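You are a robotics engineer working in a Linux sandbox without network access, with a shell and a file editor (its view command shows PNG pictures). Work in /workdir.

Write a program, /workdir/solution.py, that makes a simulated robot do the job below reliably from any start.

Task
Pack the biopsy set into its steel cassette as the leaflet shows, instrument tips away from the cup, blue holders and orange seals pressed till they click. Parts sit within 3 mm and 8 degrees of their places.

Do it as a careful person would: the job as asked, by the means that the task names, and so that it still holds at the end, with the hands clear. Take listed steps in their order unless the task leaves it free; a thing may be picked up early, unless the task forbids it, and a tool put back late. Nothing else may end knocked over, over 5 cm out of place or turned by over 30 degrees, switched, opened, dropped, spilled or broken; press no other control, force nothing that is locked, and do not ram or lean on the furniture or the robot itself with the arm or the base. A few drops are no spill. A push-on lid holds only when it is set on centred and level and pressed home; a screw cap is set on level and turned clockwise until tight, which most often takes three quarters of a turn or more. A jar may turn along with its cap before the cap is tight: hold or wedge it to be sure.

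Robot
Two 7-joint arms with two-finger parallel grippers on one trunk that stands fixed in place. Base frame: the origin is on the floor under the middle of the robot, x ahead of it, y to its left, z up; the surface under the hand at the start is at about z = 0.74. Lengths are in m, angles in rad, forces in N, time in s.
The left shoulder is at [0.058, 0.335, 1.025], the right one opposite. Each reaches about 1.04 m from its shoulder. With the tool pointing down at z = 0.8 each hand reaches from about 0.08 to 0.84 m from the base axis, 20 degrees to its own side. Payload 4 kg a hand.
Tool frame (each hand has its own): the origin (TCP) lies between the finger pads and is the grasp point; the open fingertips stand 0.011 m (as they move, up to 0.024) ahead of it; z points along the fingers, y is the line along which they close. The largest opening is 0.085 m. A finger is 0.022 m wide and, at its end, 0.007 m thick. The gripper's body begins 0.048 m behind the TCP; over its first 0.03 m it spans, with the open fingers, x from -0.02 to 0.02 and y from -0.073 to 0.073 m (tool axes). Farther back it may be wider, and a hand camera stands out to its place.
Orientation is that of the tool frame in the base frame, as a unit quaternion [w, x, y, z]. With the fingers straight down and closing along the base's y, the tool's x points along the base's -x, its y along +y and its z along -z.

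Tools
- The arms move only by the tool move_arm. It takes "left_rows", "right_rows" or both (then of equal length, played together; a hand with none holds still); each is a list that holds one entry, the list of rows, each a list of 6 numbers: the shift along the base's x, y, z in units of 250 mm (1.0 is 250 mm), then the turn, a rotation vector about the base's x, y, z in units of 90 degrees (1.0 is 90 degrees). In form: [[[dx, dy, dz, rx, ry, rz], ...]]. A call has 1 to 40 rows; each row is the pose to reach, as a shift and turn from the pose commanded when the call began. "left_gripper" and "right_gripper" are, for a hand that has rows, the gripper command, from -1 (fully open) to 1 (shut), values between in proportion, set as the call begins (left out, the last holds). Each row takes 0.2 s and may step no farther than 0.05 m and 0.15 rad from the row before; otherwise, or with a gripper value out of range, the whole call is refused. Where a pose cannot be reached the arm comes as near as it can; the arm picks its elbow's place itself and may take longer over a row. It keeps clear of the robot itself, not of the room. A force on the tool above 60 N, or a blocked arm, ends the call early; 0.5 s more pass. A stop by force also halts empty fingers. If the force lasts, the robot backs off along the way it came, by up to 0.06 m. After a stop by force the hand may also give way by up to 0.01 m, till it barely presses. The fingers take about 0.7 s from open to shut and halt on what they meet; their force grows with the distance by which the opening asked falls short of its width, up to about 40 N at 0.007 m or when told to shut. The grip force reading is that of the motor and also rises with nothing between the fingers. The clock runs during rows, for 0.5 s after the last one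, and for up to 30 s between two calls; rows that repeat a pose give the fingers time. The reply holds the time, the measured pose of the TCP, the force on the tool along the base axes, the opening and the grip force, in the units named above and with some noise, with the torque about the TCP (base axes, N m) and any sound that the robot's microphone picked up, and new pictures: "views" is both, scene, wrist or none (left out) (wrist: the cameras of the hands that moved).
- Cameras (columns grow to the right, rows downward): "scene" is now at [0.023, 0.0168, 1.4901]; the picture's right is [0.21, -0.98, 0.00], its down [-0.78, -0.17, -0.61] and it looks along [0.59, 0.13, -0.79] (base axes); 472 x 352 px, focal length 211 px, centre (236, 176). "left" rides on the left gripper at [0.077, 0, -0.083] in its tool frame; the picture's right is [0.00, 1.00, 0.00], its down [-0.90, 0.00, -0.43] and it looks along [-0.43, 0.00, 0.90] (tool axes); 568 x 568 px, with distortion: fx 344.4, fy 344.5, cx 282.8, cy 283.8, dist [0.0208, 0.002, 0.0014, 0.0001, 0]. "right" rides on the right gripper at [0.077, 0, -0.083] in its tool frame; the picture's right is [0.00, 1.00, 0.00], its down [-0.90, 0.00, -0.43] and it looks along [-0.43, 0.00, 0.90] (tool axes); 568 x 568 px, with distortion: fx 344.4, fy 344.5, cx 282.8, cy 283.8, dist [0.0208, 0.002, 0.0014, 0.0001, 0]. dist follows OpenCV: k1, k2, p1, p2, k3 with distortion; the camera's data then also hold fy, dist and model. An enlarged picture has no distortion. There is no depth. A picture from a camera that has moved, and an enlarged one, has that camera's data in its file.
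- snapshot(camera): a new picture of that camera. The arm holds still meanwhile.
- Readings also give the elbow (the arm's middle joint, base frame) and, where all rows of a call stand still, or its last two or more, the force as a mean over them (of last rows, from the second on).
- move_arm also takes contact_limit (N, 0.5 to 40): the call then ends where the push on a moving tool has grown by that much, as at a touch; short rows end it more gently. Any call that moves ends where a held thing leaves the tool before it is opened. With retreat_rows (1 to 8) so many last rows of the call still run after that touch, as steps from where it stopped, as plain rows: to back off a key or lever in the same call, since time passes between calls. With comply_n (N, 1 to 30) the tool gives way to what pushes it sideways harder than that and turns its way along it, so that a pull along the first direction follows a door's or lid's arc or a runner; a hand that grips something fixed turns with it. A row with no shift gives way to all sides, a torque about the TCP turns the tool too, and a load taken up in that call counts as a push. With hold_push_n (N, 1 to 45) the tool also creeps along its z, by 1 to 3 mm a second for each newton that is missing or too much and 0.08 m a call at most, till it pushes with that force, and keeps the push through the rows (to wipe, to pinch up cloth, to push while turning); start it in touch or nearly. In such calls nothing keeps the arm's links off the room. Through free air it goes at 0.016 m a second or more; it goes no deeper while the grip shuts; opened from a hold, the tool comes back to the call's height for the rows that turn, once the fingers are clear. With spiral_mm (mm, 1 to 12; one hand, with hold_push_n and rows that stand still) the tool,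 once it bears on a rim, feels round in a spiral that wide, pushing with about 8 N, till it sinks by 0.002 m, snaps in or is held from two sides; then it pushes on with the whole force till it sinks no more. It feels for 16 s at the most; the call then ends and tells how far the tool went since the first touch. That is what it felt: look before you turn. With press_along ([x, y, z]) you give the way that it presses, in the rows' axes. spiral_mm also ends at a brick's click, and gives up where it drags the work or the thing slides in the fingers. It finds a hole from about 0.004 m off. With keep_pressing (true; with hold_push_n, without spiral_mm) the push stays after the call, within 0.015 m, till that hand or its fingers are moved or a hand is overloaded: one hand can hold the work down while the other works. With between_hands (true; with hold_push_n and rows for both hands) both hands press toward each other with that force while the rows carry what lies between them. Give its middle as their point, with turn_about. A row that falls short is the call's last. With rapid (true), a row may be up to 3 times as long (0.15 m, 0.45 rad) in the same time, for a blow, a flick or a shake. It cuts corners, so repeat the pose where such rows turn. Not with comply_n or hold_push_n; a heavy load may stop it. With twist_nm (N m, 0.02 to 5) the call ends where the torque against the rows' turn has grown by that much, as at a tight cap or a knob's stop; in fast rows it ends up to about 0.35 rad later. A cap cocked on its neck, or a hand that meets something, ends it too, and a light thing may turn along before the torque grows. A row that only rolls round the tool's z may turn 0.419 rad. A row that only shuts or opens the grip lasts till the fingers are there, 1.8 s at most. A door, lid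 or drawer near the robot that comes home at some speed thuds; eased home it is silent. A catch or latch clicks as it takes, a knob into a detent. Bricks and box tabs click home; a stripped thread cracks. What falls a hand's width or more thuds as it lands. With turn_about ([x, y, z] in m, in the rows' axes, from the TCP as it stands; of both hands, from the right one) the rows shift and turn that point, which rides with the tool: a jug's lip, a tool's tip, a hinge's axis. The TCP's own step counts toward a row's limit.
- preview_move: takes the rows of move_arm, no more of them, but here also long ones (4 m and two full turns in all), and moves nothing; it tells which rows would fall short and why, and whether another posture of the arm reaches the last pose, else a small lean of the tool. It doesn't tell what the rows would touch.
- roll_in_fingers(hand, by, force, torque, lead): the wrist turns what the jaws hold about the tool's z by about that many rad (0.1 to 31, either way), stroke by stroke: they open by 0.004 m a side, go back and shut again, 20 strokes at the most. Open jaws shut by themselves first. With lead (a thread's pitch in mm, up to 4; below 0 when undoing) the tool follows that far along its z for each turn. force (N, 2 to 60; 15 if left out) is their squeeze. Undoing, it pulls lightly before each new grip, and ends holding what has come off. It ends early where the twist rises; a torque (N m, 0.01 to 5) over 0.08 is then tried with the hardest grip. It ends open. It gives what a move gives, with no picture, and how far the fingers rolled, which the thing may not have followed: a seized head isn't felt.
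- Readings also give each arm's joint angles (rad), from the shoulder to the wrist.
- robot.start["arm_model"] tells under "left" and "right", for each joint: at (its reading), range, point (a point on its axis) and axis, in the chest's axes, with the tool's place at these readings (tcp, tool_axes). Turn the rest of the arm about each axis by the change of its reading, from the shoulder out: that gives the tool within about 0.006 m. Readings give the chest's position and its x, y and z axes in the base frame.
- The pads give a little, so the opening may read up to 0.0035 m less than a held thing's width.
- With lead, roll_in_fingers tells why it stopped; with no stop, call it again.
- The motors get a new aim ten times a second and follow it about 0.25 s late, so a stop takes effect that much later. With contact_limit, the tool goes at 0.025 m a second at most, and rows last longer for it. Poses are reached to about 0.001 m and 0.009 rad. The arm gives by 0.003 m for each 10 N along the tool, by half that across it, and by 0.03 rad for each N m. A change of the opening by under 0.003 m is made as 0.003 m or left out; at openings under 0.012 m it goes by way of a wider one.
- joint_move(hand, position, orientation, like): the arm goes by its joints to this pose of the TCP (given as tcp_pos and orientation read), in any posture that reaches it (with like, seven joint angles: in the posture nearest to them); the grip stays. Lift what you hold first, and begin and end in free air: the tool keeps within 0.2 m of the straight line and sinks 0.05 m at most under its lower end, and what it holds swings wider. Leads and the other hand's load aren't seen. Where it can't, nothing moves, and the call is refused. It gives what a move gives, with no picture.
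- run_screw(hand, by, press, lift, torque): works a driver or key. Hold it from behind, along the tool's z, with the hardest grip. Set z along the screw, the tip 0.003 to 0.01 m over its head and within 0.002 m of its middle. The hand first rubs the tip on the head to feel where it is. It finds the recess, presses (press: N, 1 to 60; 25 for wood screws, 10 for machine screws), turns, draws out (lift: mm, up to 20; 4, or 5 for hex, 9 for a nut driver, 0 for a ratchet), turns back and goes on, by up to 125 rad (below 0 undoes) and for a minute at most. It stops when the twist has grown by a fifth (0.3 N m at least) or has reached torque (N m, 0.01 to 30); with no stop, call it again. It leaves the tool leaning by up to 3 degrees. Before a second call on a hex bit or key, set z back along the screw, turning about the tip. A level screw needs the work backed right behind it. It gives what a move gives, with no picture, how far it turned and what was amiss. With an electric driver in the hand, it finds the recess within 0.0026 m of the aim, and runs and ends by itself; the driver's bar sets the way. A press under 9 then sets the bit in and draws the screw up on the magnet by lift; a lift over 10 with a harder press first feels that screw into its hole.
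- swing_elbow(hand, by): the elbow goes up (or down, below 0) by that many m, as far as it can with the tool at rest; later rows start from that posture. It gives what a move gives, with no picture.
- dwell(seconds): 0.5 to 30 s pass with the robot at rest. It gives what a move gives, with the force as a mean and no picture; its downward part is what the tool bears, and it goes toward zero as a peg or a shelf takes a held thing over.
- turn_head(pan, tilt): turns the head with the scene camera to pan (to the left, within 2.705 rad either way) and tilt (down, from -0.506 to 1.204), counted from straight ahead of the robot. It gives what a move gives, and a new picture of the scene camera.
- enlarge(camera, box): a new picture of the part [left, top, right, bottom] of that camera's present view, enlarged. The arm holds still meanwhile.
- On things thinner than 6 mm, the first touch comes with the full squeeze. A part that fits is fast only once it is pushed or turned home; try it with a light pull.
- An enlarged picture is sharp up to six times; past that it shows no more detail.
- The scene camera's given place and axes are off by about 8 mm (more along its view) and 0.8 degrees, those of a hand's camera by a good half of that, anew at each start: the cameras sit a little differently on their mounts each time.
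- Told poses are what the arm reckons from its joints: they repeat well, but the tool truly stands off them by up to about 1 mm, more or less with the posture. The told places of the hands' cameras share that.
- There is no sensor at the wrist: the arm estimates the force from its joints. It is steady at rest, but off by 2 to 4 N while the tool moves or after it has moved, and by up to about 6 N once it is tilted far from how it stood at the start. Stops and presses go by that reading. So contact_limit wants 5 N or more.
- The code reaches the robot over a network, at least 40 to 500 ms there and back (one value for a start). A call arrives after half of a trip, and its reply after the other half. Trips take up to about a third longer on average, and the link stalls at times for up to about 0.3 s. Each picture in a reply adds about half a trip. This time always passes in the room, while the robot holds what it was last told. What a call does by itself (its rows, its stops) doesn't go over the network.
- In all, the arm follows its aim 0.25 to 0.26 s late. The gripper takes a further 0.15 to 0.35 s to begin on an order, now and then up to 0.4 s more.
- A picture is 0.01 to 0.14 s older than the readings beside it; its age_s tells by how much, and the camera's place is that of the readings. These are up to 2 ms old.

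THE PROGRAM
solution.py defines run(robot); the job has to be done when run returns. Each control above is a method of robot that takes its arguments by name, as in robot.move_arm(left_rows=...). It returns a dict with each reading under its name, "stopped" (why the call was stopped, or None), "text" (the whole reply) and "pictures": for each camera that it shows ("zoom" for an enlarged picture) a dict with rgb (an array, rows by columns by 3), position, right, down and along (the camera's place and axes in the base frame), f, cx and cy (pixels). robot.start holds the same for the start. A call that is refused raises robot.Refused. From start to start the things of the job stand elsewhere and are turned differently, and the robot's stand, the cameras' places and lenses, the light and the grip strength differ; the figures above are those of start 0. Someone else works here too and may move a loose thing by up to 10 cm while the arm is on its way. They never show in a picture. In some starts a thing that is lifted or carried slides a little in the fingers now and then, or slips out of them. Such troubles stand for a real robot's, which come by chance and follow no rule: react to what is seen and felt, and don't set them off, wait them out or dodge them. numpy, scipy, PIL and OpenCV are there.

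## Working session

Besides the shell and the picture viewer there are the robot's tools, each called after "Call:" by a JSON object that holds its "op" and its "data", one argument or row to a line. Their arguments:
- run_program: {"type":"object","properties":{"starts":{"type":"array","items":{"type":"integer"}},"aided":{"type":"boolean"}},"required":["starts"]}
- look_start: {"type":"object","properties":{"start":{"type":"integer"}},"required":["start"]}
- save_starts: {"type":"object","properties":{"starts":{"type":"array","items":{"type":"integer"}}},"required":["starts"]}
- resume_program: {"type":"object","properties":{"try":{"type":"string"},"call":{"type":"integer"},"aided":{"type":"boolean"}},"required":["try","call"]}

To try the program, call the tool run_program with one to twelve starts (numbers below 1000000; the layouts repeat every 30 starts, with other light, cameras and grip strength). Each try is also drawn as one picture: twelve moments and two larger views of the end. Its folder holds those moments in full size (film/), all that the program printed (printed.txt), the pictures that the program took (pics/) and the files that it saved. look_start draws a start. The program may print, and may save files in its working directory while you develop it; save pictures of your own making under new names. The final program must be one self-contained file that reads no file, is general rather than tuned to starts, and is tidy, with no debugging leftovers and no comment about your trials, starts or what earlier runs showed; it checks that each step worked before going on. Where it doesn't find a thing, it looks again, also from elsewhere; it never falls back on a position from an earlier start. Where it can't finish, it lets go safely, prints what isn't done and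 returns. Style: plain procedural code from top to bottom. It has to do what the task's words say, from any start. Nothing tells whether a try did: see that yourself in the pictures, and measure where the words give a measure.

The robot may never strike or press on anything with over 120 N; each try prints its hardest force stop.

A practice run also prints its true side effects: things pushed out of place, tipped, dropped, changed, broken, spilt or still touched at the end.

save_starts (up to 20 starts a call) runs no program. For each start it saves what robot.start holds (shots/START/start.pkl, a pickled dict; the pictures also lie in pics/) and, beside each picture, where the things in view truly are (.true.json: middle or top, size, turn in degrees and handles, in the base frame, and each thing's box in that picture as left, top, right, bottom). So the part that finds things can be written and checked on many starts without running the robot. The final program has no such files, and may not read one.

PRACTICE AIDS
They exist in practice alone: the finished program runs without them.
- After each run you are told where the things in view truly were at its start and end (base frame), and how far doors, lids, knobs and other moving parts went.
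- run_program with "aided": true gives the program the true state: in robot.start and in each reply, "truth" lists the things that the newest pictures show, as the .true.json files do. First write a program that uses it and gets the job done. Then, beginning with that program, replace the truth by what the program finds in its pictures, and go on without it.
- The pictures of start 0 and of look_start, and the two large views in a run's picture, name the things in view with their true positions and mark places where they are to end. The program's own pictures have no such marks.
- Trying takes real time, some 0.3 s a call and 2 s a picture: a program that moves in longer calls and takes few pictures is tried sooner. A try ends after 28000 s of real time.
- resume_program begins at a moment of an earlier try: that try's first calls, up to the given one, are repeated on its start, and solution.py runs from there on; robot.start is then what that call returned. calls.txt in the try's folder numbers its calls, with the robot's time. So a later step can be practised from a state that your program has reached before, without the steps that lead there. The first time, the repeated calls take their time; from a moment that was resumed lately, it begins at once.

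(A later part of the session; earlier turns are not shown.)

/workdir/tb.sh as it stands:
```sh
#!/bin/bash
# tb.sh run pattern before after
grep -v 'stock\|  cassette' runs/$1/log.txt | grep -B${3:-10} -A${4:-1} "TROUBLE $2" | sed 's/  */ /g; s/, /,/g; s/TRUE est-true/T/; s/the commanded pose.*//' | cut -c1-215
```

```bash
cd /workdir && ./tb.sh 054_start49 "bar" 0 14 | head -40; sed -n 520,1250p solution.py
```

```text
 379.9 73 TROUBLE bar the fingers missed it
 382.2 73 l [632.2,334.2,946.5] [0.2,-23.0,-0.2] err [-0.3,0.5,0.1] F [0.2,-1.3,0.1] w 0.0848 0.1
 383.8 73 photo 45 left
 386.3 73 l [715.0,221.8,950.0] [-1.5,-17.6,-9.8] err [0.2,-0.4,-0.2] F [-0.2,-0.8,-0.6] w 0.0848 0.1
 387.8 73 photo 46 left
 387.8 75 examine bar 0.08/0 0.11/1 [769.7,253.2,746.0] [-80.7,11.3,-10.4] T [-86.5,21.2,1.7] yaw 79.0 tilt 90 (est 81.3)
 394.3 77 l [658.8,274.3,1009.9] [-0.6,-17.7,-6.1] err [0.1,0.3,-0.3] F [0.2,-0.8,0.2] w 0.0848 0.1
 395.8 77 photo 47 left
 401.8 80 l [815.3,199.8,937.0] [-2.0,-22.9,-10.3] err [0.4,0.3,-0.6] F [0.1,-1.8,0.1] w 0.0848 0.1
 403.3 80 photo 48 left
 406.1 80 l [730.4,318.9,937.4] [-0.2,-22.7,-1.4] err [-0.2,0.7,-0.2] F [0.8,-0.8,-0.1] w 0.0848 0.0
 407.6 80 photo 49 left
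 407.6 83 examine bar 0.88/0 0.88/1 [861.5,255.3,745.5] [89.6,-8.8,-8.8] T [0.2,1.1,-0.4] yaw 79.0 tilt 90 (est 89.9)
 407.6 83 settled [861.5,255.3,746.4] [89.7,-8.8,-8.8] T [0.3,1.0,0.4] yaw 79.0 tilt 90 (est 90.0)
 407.6 85 plan bar 4.90 6 | pick left g73 1.2 [809,254,767,-2,-16,-11] | meeting left g73 0.3 [456,26,904,-33,-7,-25] | take right g7 0.4 [490,-30,898,-2,-84,139] | seat right g7 0.0 [658,-7,788,0,-16,0]
    return eye + rays * (height - eye[2]) / np.minimum(rays[:, 2:], -0.05)


def rectify(view, image, plane, half, pixel):
    """The picture as it falls on the x-y plane of a pose; that origin is the middle pixel."""
    count = np.round(np.multiply(half, [1, 1]) / pixel).astype(int)
    cells = np.array([[pixel, 0, -count[0] * pixel], [0, pixel, -count[1] * pixel], [0, 0, 0], [0, 0, 1]])
    lens = np.array([[view["f"], 0, view["centre"][0]], [0, view["f"], view["centre"][1]], [0, 0, 1]])
    excess = pixel / pixel_size(view, plane[:3, 3])
    if excess > 1.3:
        image = cv2.GaussianBlur(image, (0, 0), 0.4 * excess)
    return cv2.warpPerspective(image, lens @ (inverse(view["camera"]) @ plane)[:3] @ cells, tuple(2 * count + 1),
                               flags=cv2.INTER_LINEAR | cv2.WARP_INVERSE_MAP, borderMode=cv2.BORDER_REPLICATE)


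def pixel_size(view, point):
    return length(point - view["camera"][:3, 3]) / view["f"]


def photo(hand, point, half):
    """Lets the arm come to rest and takes an enlarged picture that reaches `half` to each side of a point."""
    state["reply"] = state["robot"].dwell(seconds=0.7)
    lens = state["lens"][hand]
    size = len(lens["rgb"])
    whole = {"camera": tool_pose(hand) @ state["mount"][hand] @ state["skew"][hand],
             "f": lens["f"], "centre": np.array([lens["cx"], lens["cy"]])}
    reach = np.clip(half * lens["f"] / apply(inverse(whole["camera"]), point)[2], size / 12, size / 2 - 4)
    middle = np.clip(project(whole, point), reach + 1, size - reach - 1)
    box = np.round([*middle - reach, *middle + reach]).astype(int).tolist()
    reply = state["robot"].enlarge(camera=hand, box=box)
    picture = reply["pictures"]["zoom"]
    told = told_camera(picture)
    view = {"rgb": picture["rgb"] * state["balance"][hand], "told": told, "camera": told @ state["skew"][hand],
            "f": picture["f"], "centre": np.array([picture["cx"], picture["cy"]]),
            "tool": tool_pose(hand), "width": opening(hand)}
    return view


def camera_at(hand, orientation, eye):
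    """The tool pose that brings the hand's camera to a point."""
    return placed_at(orientation, eye - apply(orientation, state["mount"][hand][:3, 3]))


def photo_from(hand, eye, spot, half):
    """Pictures a spot with the camera about at a point, as squarely as reach and room allow."""
    park(other(hand))
    options = []
    for lean, back in itertools.product(range(-17, 54, 5), (-0.12, -0.08, -0.04, 0, 0.04, 0.08, 0.14)):
        tool = camera_at(hand, outward(hand, eye, lean), eye - back * X)
        askance = angle_between(apply(inverse(tool @ state["mount"][hand]), spot), np.array([0, -0.2, 1]))
        cost = strain(hand, tool) + abs(lean - 18) / 30 + (askance / 22) ** 4 + 25 * abs(back)
        options.append((cost, len(options), tool))
    for cost, _, tool in sorted(options):
        if cost < np.inf and gaps(apply(tool, gripper_points(0.085)), obstacles(surroundings())).min() > 12 * MM:
            travel(hand, tool, width=0.085)
            return photo(hand, spot, half)
    raise Trouble("out of sight")


def floor_holes(view, floor, half, contrast=0.25):
    """Small round dark spots of like size in the plane of the cassette's floor, as points of that plane."""
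    pixel = 0.35 * MM
    grey = cv2.GaussianBlur(rectify(view, view["rgb"].mean(axis=2), floor, half, pixel), (0, 0), 0.8)
    ground = cv2.morphologyEx(grey, cv2.MORPH_CLOSE, cv2.getStructuringElement(cv2.MORPH_ELLIPSE, (15, 15)))
    dark = 1 - grey / (ground + 1)
    _, _, stats, centres = cv2.connectedComponentsWithStats((dark > contrast).astype(np.uint8))
    wide, high, area = stats[:, 2:].T
    good = (area > 12) & (area < 130) & (np.abs(wide - high) <= 2) & (area > 0.62 * wide * high)
    good &= area > 0.5 * np.percentile([0, *area[good]], 75)
    return np.c_[(centres[good] - np.array(grey.shape[::-1]) // 2) * pixel, np.zeros(good.sum())]


def grid_points(spots):
    """The spots that have two neighbours at the pitch of the grid and none nearer."""
    if len(spots) < 12:
        return spots[:0]
    distances = cKDTree(spots).query(spots, 3)[0][:, 1:]
    return spots[(np.abs(distances / HOLE_PITCH - 1) < 0.11).all(axis=1)]


def match_holes(view, floor):
    """Pairs the holes in a picture with the grid: their places on the floor and their pixels."""
    spots = grid_points(floor_holes(view, floor, (0.085, 0.125)))
    if len(spots) < 12:
        return None
    cells = spots[:, :2] / HOLE_PITCH
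    seed = cells[np.argmin(length(cells - np.median(cells, axis=0)))]
    lattice = cells - seed + np.round(seed)
    for reach in (2.5, 4, 6, 9, 25):
        fits = (length(cells - seed) < reach) & (length(lattice - np.round(lattice)) < 0.25)
        if fits.sum() >= 12:
            warp = cv2.findHomography(cells[fits], np.round(lattice[fits]))[0]
            lattice = lattice if warp is None else cv2.perspectiveTransform(cells[None], warp)[0]
    index, fits = np.round(lattice), length(lattice - np.round(lattice)) < 0.1
    best, best_score = None, 10
    for slip in itertools.product(range(-2, 3), repeat=2):
        holes = np.c_[(index - slip) * HOLE_PITCH, np.zeros(len(index))]
        kept = fits & (np.abs(index - slip) <= HOLE_ROWS).all(axis=1) & ~np.isin((index - slip)[:, 1], ROWS_UNDER_RIBS)
        kept &= ~hidden(apply(floor, holes), view["camera"][:3, 3], [("walls", floor)])
        score = kept.sum() - 2 * length(seed - np.round(seed) + slip)
        if score > best_score:
            best, best_score = (holes[kept], project(view, apply(floor, spots[kept]))), score
    return best


def find_cassette(hand):
    """Looks for the perforated floor from several places, till a picture shows all of it. Returns its rough pose."""
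    for x, y in ((0.65, 0.02), (0.65, 0.25), (0.65, -0.15), (0.47, 0.05)):
        floor = shift(x, y, TABLE_HEIGHT + FLOOR_HEIGHT)
        for half in (0.24, 0.18):
            view = photo_from(hand, floor[:3, 3] + [-0.05, 0, 0.368], floor[:3, 3], half)
            spots = max((grid_points(floor_holes(view, floor, 0.26, contrast)) for contrast in (0.15, 0.25)), key=len)
            pairs = cKDTree(spots).query_pairs(1.15 * HOLE_PITCH, output_type="ndarray")
            if len(pairs) < 20:
                break
            links = (spots[pairs[:, 1]] - spots[pairs[:, 0]]) @ [1, 1j, 0]
            square = spin(Z * np.angle((links ** 4).sum()) / 4)
            spots = spots[length(spots - np.median(spots, axis=0)) < 0.14]
            bounds = np.percentile(apply(inverse(square), spots), [2, 98], axis=0)
            floor = floor @ square @ shift(*bounds.mean(axis=0))
            if (np.ptp(bounds, axis=0)[:2] / np.median(abs(links)) > 2 * HOLE_ROWS - 1.5).all():
                return floor
    raise Trouble("the cassette is not to be seen")


def calibrate(hand):
    """Finds how the camera sits on its hand, and the cassette's pose, from views of the floor's holes."""
    floor, sights, guess = state["cassette"], [], np.zeros(10)
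    spread = np.array([5 * MM] * 3 + [0.01] * 3 + [0.02, 0.02, 5 * MM, 0.1])

    def floor_for(x):
        return floor @ shift(*x[6:9]) @ spin(Z * x[9])

    def misfit(x):
        errors = [(project({**view, "camera": view["told"] @ nudge(x)}, apply(floor_for(x), holes)) - pixels).ravel()
                  * pixel_size(view, floor[:3, 3]) / MM / np.sqrt(len(holes)) for view, holes, pixels in sights]
        return np.concatenate(errors + [0.1 * x / spread])

    for lean, roll, sideways, distance, aside in CALIBRATION_VIEWS:
        for extra in (0, 6, 12, 18):
            orientation = outward(hand, floor[:3, 3], lean + extra, roll, sideways)
            sight = apply(orientation @ placed_at(state["mount"][hand], 0), unit(np.array([aside, -0.12, 1])))
            tool = camera_at(hand, orientation, floor[:3, 3] - distance * sight)
            if strain(hand, tool) < 2.5:
                break
        else:
            continue
        travel(hand, tool)
        view = photo(hand, floor[:3, 3], 0.125)
        match = match_holes(view, floor_for(guess))
        if match is None:
            continue
        sights.append((view, *match))
        fit = least_squares(misfit, guess, loss="soft_l1", f_scale=0.02, x_scale=spread)
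        if length(fit.fun[:-len(guess)]) > 0.6 * np.sqrt(len(sights)):  # This view disagrees with the others.
            sights.pop()
        else:
            guess, state["skew"][hand] = fit.x, nudge(fit.x)
    if len(sights) < 4:
        raise Trouble("too few views of the cassette's floor")
    state["cassette"] = floor_for(guess)
    view = {**sights[0][0], "camera": sights[0][0]["told"] @ state["skew"][hand]}
    steel = np.median(rectify(view, view["rgb"], state["cassette"], (0.05, 0.09), MM).reshape(-1, 3), axis=0)
    state["balance"][hand] = state["balance"][hand] * steel.mean() / steel


def sight_cassette(view):
    """Corrects the cassette's pose by the holes that a near view shows."""
    floor = state["cassette"]
    spots = floor_holes(view, floor, (0.064, 0.108))
    slip = np.angle(np.exp(2j * np.pi * spots / HOLE_PITCH).sum(axis=0)) / (2 * np.pi) * HOLE_PITCH
    holes = np.round((spots - slip) / HOLE_PITCH) * HOLE_PITCH
    near = length(spots - slip - holes) < 2.5 * MM
    holes, pixels = holes[near], project(view, apply(floor, spots[near]))

    def floor_for(x):
        return floor @ shift(*x[:3] * MM) @ turn(Z, x[3])

    def errors(x):
        return (apply(inverse(floor_for(x)), cast(view, pixels, floor_for(x)[2, 3])) - holes)[:, :2] / MM

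    if len(holes) >= 8:
        x = least_squares(lambda x: np.r_[errors(x).ravel(), x * [0.02, 0.02, 0.5, 0.15]], [*slip / MM, 0],
                          loss="cauchy", f_scale=0.2).x
        agreeing = np.sum(length(errors(x)) < 0.35)
        if agreeing >= max(8, len(holes) / 2):
            state["cassette"] = floor_for(x)


# ---------------------------------------------------------------- finding things in pictures

# The quality of a fit is the share of a shape's edges that the pictures show.
POOR_FIT, FAIR_FIT, GOOD_FIT, FINE_FIT = 0.42, 0.48, 0.6, 0.72


def hidden(points, eye, things):
    """Which points these things keep from the eye's sight."""
    covered = np.zeros(len(points), bool)
    for name, pose in things:
        local = apply(inverse(pose), points)
        sight = apply(inverse(pose), eye) - local
        for piece in SHAPES[name]["solids"]:
            normals, offsets = piece["planes"][:, :3].T, piece["planes"][:, 3]
            rate = sight @ normals + 1e-12
            crossing = -(local @ normals + offsets + 0.15 * MM) / rate
            covered |= np.where(rate > 0, crossing, 1).min(axis=1) > np.where(rate < 0, crossing, 0).max(axis=1)
    return covered


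def in_sight(view, points, things):
    pixels = project(view, points)
    seen = ((pixels > 4) & (pixels < len(view["rgb"]) - 5)).all(axis=1)
    seen[seen] = ~hidden(points[seen], view["camera"][:3, 3], [*things, *fingers(view["tool"], view["width"])])
    return seen


def outline(view, name, pose):
    """The points of a shape's outline and creases that a view shows, and the edges' directions there."""
    points, directions, n1, n2 = SHAPES[name]["edges"].transpose(1, 0, 2)
    sight = apply(inverse(pose), view["camera"][:3, 3]) - points
    faces = (n1 * sight).sum(axis=1) > 0, (n2 * sight).sum(axis=1) > 0
    shown = (faces[0] != faces[1]) | (faces[0] & ((n1 * n2).sum(axis=1) < 0.5))
    points, directions = apply(pose, points[shown]), directions[shown] @ pose[:3, :3].T
    shown = ~hidden(points, view["camera"][:3, 3], [(name, pose)])
    return points[shown], directions[shown]


def edge_offsets(view, pixels, normals, reach):
    """How far along its normal each pixel's edge lies, within `reach` pixels, and how distinct it is."""
    stride = max(reach / 6, 0.5)
    steps = np.arange(-9, 10) * stride
    image = cv2.GaussianBlur(view["rgb"], (0, 0), max(0.6, 0.7 * stride))
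    along = np.c_[-normals[:, 1], normals[:, 0]] * stride
    profile = sum(cv2.remap(image, np.float32((pixels + k * along)[:, None] + steps[:, None] * normals[:, None]),
                            None, cv2.INTER_LINEAR, borderMode=cv2.BORDER_REPLICATE) for k in (-2, 0, 2)) / 3
    slope = length(profile[:, 2:] - profile[:, :-2]) / (length(profile.mean(axis=1))[:, None] + 40)
    before, at, after = slope[:, :-2], slope[:, 1:-1], slope[:, 2:]
    peaks = np.where((at >= before) & (at > after), at, 0)
    best = (peaks / (peaks + 0.08) * np.exp(-(steps[2:-2] / stride / 7) ** 2)).argmax(axis=1)
    before, at, after, peak = (a[np.arange(len(best)), best] for a in (before, at, after, peaks))
    offsets = steps[2:-2][best] + 0.5 * stride * (after - before) / np.maximum(2 * at - before - after, 1e-6)
    return np.clip(offsets, -8 * stride, 8 * stride), peak ** 2 / (peak ** 2 + 0.03 ** 2)


def refine(views, name, pose, slack, reaches=(4, 2.5, 1.5, 1), axes=np.eye(4), screens=()):
    """Draws a shape onto the edges in the views. Returns its pose and the share of its edges found.

    slack tells how far it may be off along the axes (mm) and about them (degrees).
    """
    slack = np.array(slack) * ([MM] * 3 + [np.pi / 180] * 3)
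    frame, start, total = placed_at(axes, apply(pose, SHAPES[name]["middle"])), pose, np.zeros(6)
    for reach in reaches:
        rows, missing, lever = [], 0, placed_at(axes, apply(pose, SHAPES[name]["middle"]))
        for view in views:
            points, directions = outline(view, name, pose)
            seen = in_sight(view, points, screens)
            points, directions, missing = points[seen], directions[seen], missing + np.sum(~seen)
            if len(points) < 12:
                continue
            pixels, scale = project(view, points), pixel_size(view, frame[:3, 3]) / MM
            normals = unit(project(view, points + MM * directions) - pixels) @ [[0, 1], [-1, 0]]
< truncated lines 277-440 >
... its colour, the likeliest first."""
    size = SHAPES[name]["size"]
    step, guesses = int(np.clip(0.6 / size, 3, 15)), []
    for pixel in coloured_spots(view, name):
        for rest, period in RESTS[KIND[name]][:3 if any_way_up else 1 if name == "cup" else 2]:
            orientations = [turn(Z, yaw) @ rest for yaw in range(0, period, step)]
            ranked = scan(view, name, pixel, orientations, 0.2 * size + 6 * MM)
            ranked = [r for r in ranked if r[0] > 0.55 * ranked[0][0]]
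            while ranked:
                guesses.append(ranked[0])
                ranked = [r for r in ranked if angle_between(r[1][:3, 2], ranked[0][1][:3, 2]) > 65]
    return [pose for score, pose in sorted(guesses, key=lambda guess: -guess[0])
            if score > 0.2 and colour_match(view, name, pose) > 0.15]


def detect(view, name, astray=False):
    """All that looks like this part in a view; one that has gone astray may be any way up or on top of things."""
    solids = obstacles(fixtures() + packed_things())
    rises = (0, 0.02, 0.04) if astray and name not in GREY else (0,)
    poses = [raised(view, name, pose, rise) for pose in guess_poses(view, name, astray) for rise in rises]
    found = [fit_loose([view], name, pose) for pose in poses if possible(name, pose, solids)]
    return [part for part in found if part["quality"] > 0.3 and possible(name, part["pose"], solids)]


def steps_left():
    return [step for step in STEPS if not any(np.array_equal(step[1], place) for _, place in state["packed"])]


def count_loose(name):
    """How many parts of this name are not yet packed."""
    return [step[0] for step in steps_left()].count(name)


def in_cassette(part):
    x, y, _ = np.abs(apply(inverse(state["cassette"]), middle_of(part["name"], part["pose"])))
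    return x < 0.08 and y < 0.145


def is_refuted(part):
    name = part["name"]
    return any(old["name"] == name and length(middle_of(name, old["pose"]) - middle_of(name, part["pose"])) < 10 * MM
               and part["quality"] < old["quality"] + 0.1 for old in state["refuted"])


def remember(found):
    """Keeps, of the old and the new sightings, the best that agree with the set and with each other.

    The cassette is full of edges, so a sighting in it counts for less.
    """
    kept = []
    for part in sorted(found + state["loose"], key=lambda part: 0.2 * in_cassette(part) - part["quality"]):
        name = part["name"]
        if not is_refuted(part) and [k["name"] for k in kept].count(name) < count_loose(name) and not any(
                overlap((name, part["pose"]), (k["name"], k["pose"])) for k in kept):
            kept.append(part)
    state["loose"] = kept


def forget(part):
    state["loose"] = [kept for kept in state["loose"] if kept is not part]


def refute(part):
    """Drops a sighting that proved false; only a clearly better one is believed at that spot."""
    forget(part)
    state["refuted"].append({**part, "quality": min(part["quality"], GOOD_FIT)})


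def take_stock(view, but=None, astray=None):
    """Brings the list of loose parts up to date with a view; what it fails to show counts as doubtful."""
    for part in state["loose"]:
        if part["name"] != but and in_sight(view, core(part["name"], part["pose"]), screens()).mean() > 0.8:
            part["quality"] = max(0.2, fit_loose([view], part["name"], part["pose"])["quality"])
    remember([part for name in KIND if name != but and count_loose(name)
              for part in detect(view, name, name == astray)])


# ---------------------------------------------------------------- looking for parts

LEAFLET_SLANT = turn(Y, -63.2)


def look_round(hand, dx=0.0, dy=0.0):
    """Pictures of the table on a hand's side."""
    spots = [apply(state["board"], np.array([x + dx, (y + dy) * SIDE[hand], 0]))
             for x, y in ((0.19, 0.13), (0.19, 0.4), (-0.11, 0.4), (-0.11, 0.13))]
    return [photo_from(hand, spot + [-0.06, 0, 0.38], spot, 0.21) for spot in spots]


def find_leaflet(views):
    """Fits the leaflet, which the hands have to keep clear of, by its outline and its printed frames."""
    def best_of(guesses):
        fits = [refine(views, "leaflet", guess, (15, 15, 0.5, 0.1, 0.1, 4), (10, 6, 4, 2.5)) for guess in guesses]
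        return max(fits, key=lambda fit: fit[1])[0]

    rough = best_of(state["board"] @ shift(x * MM, y * MM) @ turn(Z, yaw) @ LEAFLET_SLANT
                    for x in range(190, 290, 10) for y in (-45, 0, 45) for yaw in range(-12, 13, 3))
    state["leaflet"] = best_of(rough @ shift(y=y * MM) for y in range(-120, 121, 8))


def quality_at(views, name, pose):
    return refine(views, name, pose, [0.1] * 6, (1,), screens=screens())[1]


def tip_as_seen(views, name, pose):
    """Both ends of an instrument's handle look alike: turns its pose end for end if the tip fits better there."""
    flips = (UPRIGHT, INVERTED) if name in INSTRUMENTS else (UPRIGHT,)
    return pose @ max(flips, key=lambda flip: quality_at(views, name, pose @ flip))


def settle(views, part):
    """Where a fitted part is nearly level on even ground, sets it down exactly and fits it there again."""
    name, pose = part["name"], part["pose"]
    if KIND[name] not in ("block", "bar", "lid") and abs(pose[2, 2]) < 0.7:
        pose = pose @ turn(Z, heading(pose[2]) - heading(LYING[2]))
    for rest, _ in RESTS[KIND[name]]:
        up, wanted = pose[2, :3], rest[2, :3] * [1, np.sign(pose[2, 1] + 1e-9), 1]
        level = stood(name, placed_at(pose, 0) @ spin(np.cross(wanted, up)), middle_of(name, pose))
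        tilt, above = angle_between(up, wanted), (middle_of(name, pose) - middle_of(name, level))[2]
        if tilt < 7 and -8 * MM < above < 6 * MM:
            level, quality = refine(views, name, level, (3, 3, 0.2, 0.1, 0.1, 2), screens=screens())
            if (tilt < 2.5 and above < 1.5 * MM) or quality > 0.85 * quality_at(views, name, pose):
                return {**part, "pose": level}
    sunk = [ground_at(corner) - corner[2] for corner in apply(pose, SHAPES[name]["corners"])]
    return {**part, "pose": shift(z=max([depth for depth in sunk if depth < 3.5 * MM] + [0])) @ pose}


def look_twice(hand, pose, spot, halves):
    """Two pictures of a spot, from points that lie diagonally across the part that stands there in a pose."""
    ahead = unit((spot - shoulder(hand)) * [1, 1, 0])
    by_leaflet = apply(inverse(state["board"]), spot)[0] > 0.15
    eye = spot + (0.3 * Z - 0.05 * ahead if by_leaflet else 0.22 * Z - 0.02 * ahead)
    yaw = heading(max(pose[:3, :3].T, key=lambda axis: length(axis[:2])))
    across = min((turn(Z, yaw + angle)[:3, 0] for angle in (45, 135)), key=lambda way: abs(way @ ahead))
    return [photo_from(hand, eye + 0.075 * side * across, spot, half) for side, half in zip((-1, 1), halves)]


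def align_with_cassette(views):
    """Places the cassette, and the cameras of two views against each other, by the holes in its floor."""
    seen_as = []
    for view in views:
        sight_cassette(view)
        seen_as.append(state["cassette"])
    views[0]["camera"] = seen_as[1] @ inverse(seen_as[0]) @ views[0]["camera"]


def leaned(part):
    """A part's pose, leaned in several ways about its middle."""
    middle = shift(*middle_of(part["name"], part["pose"]))
    yaw = heading(max(part["pose"][:3, :3].T[::-1], key=lambda axis: length(axis[:2])))
    return [middle @ turn(turn(Z, yaw + way)[:3, 0], angle) @ inverse(middle) @ part["pose"]
            for way in (0, 90, 180, 270) for angle in (16, 34)]


def best_apart(fits, count):
    """The best fits, without those that merely repeat a better one."""
    kept = []
    for fit in sorted(fits, key=lambda fit: -fit["quality"]):
        if all(length((fit["pose"] - k["pose"])[:3, 3]) > 6 * MM for k in kept):
            kept.append(fit)
    return kept[:count]


def colour_mask(view, name):
    """The view with a part's colour bright and all else dark."""
    mask = np.float32(np.minimum(2 * likeness(view["rgb"], SHAPES[name]["colour"]), 1))
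    return {**view, "rgb": np.dstack([200 * mask] * 3)}


def fit_astray(views, name, spot, leeway, fits):
    """More fits, for a part that may lie on top of other things or lean on them; its colour leads the way."""
    guides = views if name == "cup" else [colour_mask(view, name) for view in views]

    def fit(pose):
        rough = refine(guides, name, pose, (8, 8, 8, 15, 15, 10), (7, 4, 2.5), screens=screens())[0]
        part = fit_loose(views, name, rough)
        return {**part, "quality": 0.9 * part["quality"]}

    for view in views:
        guesses = [pose for pose in guess_poses(view, name, True)
                   if length(middle_of(name, pose) - spot) < leeway + 0.02][:6]
        fits = fits + [fit(raised(view, name, pose, rise * MM)) for pose in guesses for rise in (0, 13, 28, 45)]
    for count in (5, 2):
        fits = fits + [fit(pose) for part in best_apart(fits, count) for pose in leaned(part)]
    return fits


def polish(views, name, pose):
    """Jogs a middling fit about and keeps what betters it: edges that run side by side are easily confused."""
    quality, top = quality_at(views, name, pose), shift(z=SHAPES[name]["corners"][:, 2].max())
    for step in np.random.default_rng(0).normal(0, [2 * MM, 2 * MM, 4 * MM, 0.15, 0.15, 0], (120, 6)):
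        if quality > FINE_FIT:
            break
        fit = refine(views, name, pose @ top @ nudge(step) @ inverse(top), (8, 8, 8, 15, 15, 5), screens=screens())
        if fit[1] > quality + 0.005:
            pose, quality = fit
    return pose


def shows_bore(view, pose):
    """Whether the end of a seal that is closed in this pose is dark in the middle."""
    end = rectify(view, view["rgb"][..., 0], pose @ shift(z=17 * MM), 6 * MM, MM)
    return end[4:9, 4:9].mean() < 0.8 * np.median([end[0, 6], end[12, 6], end[6, 0], end[6, 12]])


def examine(part):
    """Looks at a part's place from two sides. Returns the part with its exact pose, or None if it is not there."""
    name, spot, leeway = part["name"], middle_of(part["name"], part["pose"]), part.get("leeway", 0.025)
    halves = np.maximum((0.13, 0.045 + leeway), 0.6 * SHAPES[name]["size"])
    views = look_twice(nearer_hand(spot), part["pose"], spot, halves)
    if in_cassette(part):
        align_with_cassette(views)
    solids = obstacles(fixtures() + packed_things())

    def best_of(fits):
        credible = [fit for fit in fits if possible(name, fit["pose"], solids) and not is_refuted(fit)]
        return max(credible, key=lambda fit: (fit["quality"] > POOR_FIT, fit["quality"] - 0.1 * in_cassette(fit)),
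                   default={**part, "quality": 0})

    guesses = [part["pose"]] + [guess["pose"] for view in views for guess in detect(view, name, astray=True)]
    guesses += [state["cassette"] @ place for wanted, place in steps_left() if wanted == name]
    fits = [fit_loose(views, name, shift(z=rise * MM) @ guess) for guess in guesses for rise in (0, 7)
            if length(middle_of(name, guess) - spot) < leeway]
    best = best_of(fits)
    if best["quality"] < GOOD_FIT:
        best = best_of(fit_astray(views, name, spot, leeway, fits))
    if name == "bar":  # Seen from above, its notches are all that tells which way up it is.
        best = best_of([best, fit_loose(views, name, best["pose"] @ shift(z=23 * MM) @ INVERTED)])
    if best["quality"] < (FAIR_FIT if name == "white bush" else POOR_FIT):  # The pale stands resemble that bush.
        refute(part)
        take_stock(views[0])
        return None
    forget(part)
    if name == "seal" and best["pose"][2, 2] > 0.7 and all(shows_bore(view, best["pose"]) for view in views):
        best["pose"] = best["pose"] @ shift(z=17 * MM) @ INVERTED
    best = settle(views, {**best, "pose": polish(views, name, tip_as_seen(views, name, best["pose"]))})
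    remember([{**best, "quality": 2, "examined": True}])
    take_stock(views[0], but=name)
    found = state["loose"][0]
    found["quality"] = best["quality"]
    return found if length(middle_of(name, best["pose"]) - spot) < 0.04 else examine(found)


def locate(name):
    """Finds a loose part: where it was last seen, else round that place, else all over the table."""
    for offsets in ((0, 0), (0.05, -0.13), (-0.03, 0.13)):
        for attempt in range(4):
            part = max((part for part in state["loose"] if part["name"] == name), default=None,
                       key=lambda part: part["quality"] + in_cassette(part))
            found = part and examine(part)
            if found:
                return found
            if part and attempt == 0:
                spot = middle_of(name, part["pose"])
                take_stock(photo_from(nearer_hand(spot), spot + [-0.06, 0, 0.36], spot, 0.18), astray=name)
        for hand in HANDS:
            for view in look_round(hand, *offsets):
                take_stock(view, astray=name)
    doubted, state["refuted"] = state["refuted"], []
    state["loose"] = [part for part in state["loose"] if part["name"] != name]
    remember([part for part in doubted if part["name"] == name and part.get("examined")])
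    raise Trouble("it is nowhere to be seen")


# ---------------------------------------------------------------- choosing grips

FLAT_LEANS = (0, 8, 16, 24, 32, 40)
ROUND_LEANS = (0, 8, 16, 24, 32, 38, 52, 70, 90, 110, 128, 142)
LAST_RESORT = 7.0


def grip(frame, width, lean, x, z, cost=0.0, gives=False):
    """The tool in a part's frame: fingertips at (x, z) of a frame, closing along its y and leaning about it."""
    pose = frame @ shift(x * MM, 0, z * MM) @ turn(Y, -lean) @ DOWN @ shift(z=-fingertip(width * MM))
    return {"pose": pose, "width": width * MM, "cost": cost, "gives": gives}


def corner_drop(lean):
    """How far the corner of a leaning fingertip lies under its middle (mm)."""
    return 11 * abs(np.sin(np.radians(lean)))


def both_ways(leans):
    return sorted({sign * lean for lean in leans for sign in (-1, 1)})


def awkward(lean):
    """A slight lean that lifts the camera shows best where a held part is."""
    return min(((lean - 14) / 30) ** 2, 1.5)


def flat_grips(frame, width, bottom, rim, places=(0,)):
    return [grip(frame, width, lean, x, max(bottom, rim + 2 + corner_drop(lean)), awkward(lean) + x / 18)
            for x in places for lean in both_ways(FLAT_LEANS)]


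def turning_grips(frame, width, radius, bottom, top, rim):
    """Grips from all round a section; the steep ones clear the seat's rim, the others the ground when it lies."""
    grips = []
    for lean in both_ways(ROUND_LEANS):
        x = -np.sign(lean) * max(corner_drop(90 - lean) + 1.5 - radius, -4)
        if abs(lean) <= 32:
            x, z = 0, max(bottom, rim + 2 + corner_drop(lean))
        elif abs(lean) <= 52:
            z = max(bottom, 2 + corner_drop(lean))
        else:
            z = min((bottom + top) / 2, top - 2 - corner_drop(lean) if abs(lean) >= 128 else top)
```

```bash
cd /workdir && cp solution.py final_candidate.py && rm -rf src_055 && cp -r src src_055 && md5sum solution.py && tail -75 solution.py
```

```text
c28d0ed31066a3f5acc22cf49deeb84f  solution.py
    raise Trouble("%s: %s" % (name, mishap))


def review_packed():
    """Before the lid goes on: a part that lay loosely in its seat and is no longer there is to be packed anew."""
    centre = state["cassette"][:3, 3]
    views = view_cassette(nearer_hand(centre), centre, 0.13)
    for name, goal in packed_things():
        if name not in PUSH_FITS:
            part = fit_seated(views, name, goal)
            if not in_place(part, goal, PASSABLE):
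                state["packed"] = [thing for thing in state["packed"] if thing[0] != name]
                state["loose"].append({**part, "quality": 1})


# ---------------------------------------------------------------- the job

def get_ready():
    """Calibrates both hand cameras on the cassette and takes stock of the table."""
    state["aim"] = {hand: tool_pose(hand) for hand in HANDS}
    state["mount"] = {hand: inverse(tool_pose(hand)) @ told_camera(state["lens"][hand]) for hand in HANDS}
    state["skew"] = {hand: np.eye(4) for hand in HANDS}
    state["balance"] = {hand: np.ones(3, np.float32) for hand in HANDS}
    state["cassette"] = find_cassette("left")
    views = []
    for hand in HANDS:
        state["board"] = state["cassette"] @ shift(-0.08, 0, -FLOOR_HEIGHT)
        state["leaflet"] = state["board"] @ shift(0.185) @ LEAFLET_SLANT @ np.diag([1, 1.3, 1, 1])
        park(other(hand))
        calibrate(hand)
        state["board"] = state["cassette"] @ shift(-0.08, 0, -FLOOR_HEIGHT)
        views += look_round(hand)
    state["board"] = refine(views, "board", state["board"], (2, 2, 0.3, 0.01, 0.01, 1), screens=screens())[0]
    find_leaflet(views[::4])
    remember([part for view in views for name in KIND for part in detect(view, name)])


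def stand_down(hand):
    """Sets down what a hand still holds and takes the hand out of the way."""
    if hand in state["held"]:
        try:
            stops = plan(state["held"][hand]["name"], None, holder=hand)
            if len(stops) != 1:
                raise Trouble("no free place in reach")
            set_down(hand, stops[0][3])
        except Trouble:
            advance(hand, tool_pose(hand)[:3, 3] * [1, 1, 0] + TABLE_HEIGHT * Z)
            let_go(hand, -Z)
    park(hand)


def run(robot):
    state.update(robot=robot, reply=robot.start, lens=robot.start["pictures"], clicks=0,
                 held={}, loose=[], packed=[], refuted=[], doubts=[])
    try:
        get_ready()
        reviewed = False
        while steps_left():
            if steps_left()[0][0] == "lid" and not reviewed:
                review_packed()
                reviewed = True
            name, seat_in_cassette = steps_left()[0]
            pack(name, seat_in_cassette)
            state["packed"].append((name, seat_in_cassette))
    except Exception as trouble:
        print("Stopped,", trouble)
    for hand in HANDS:
        try:
            stand_down(hand)
        except (Trouble, robot.Refused) as trouble:
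            print("The", hand, "hand is not parked:", trouble)
    if steps_left():
        print("Not done:", ", ".join(name for name, _ in steps_left()))
    else:
        print("The set is packed and sealed.")
```

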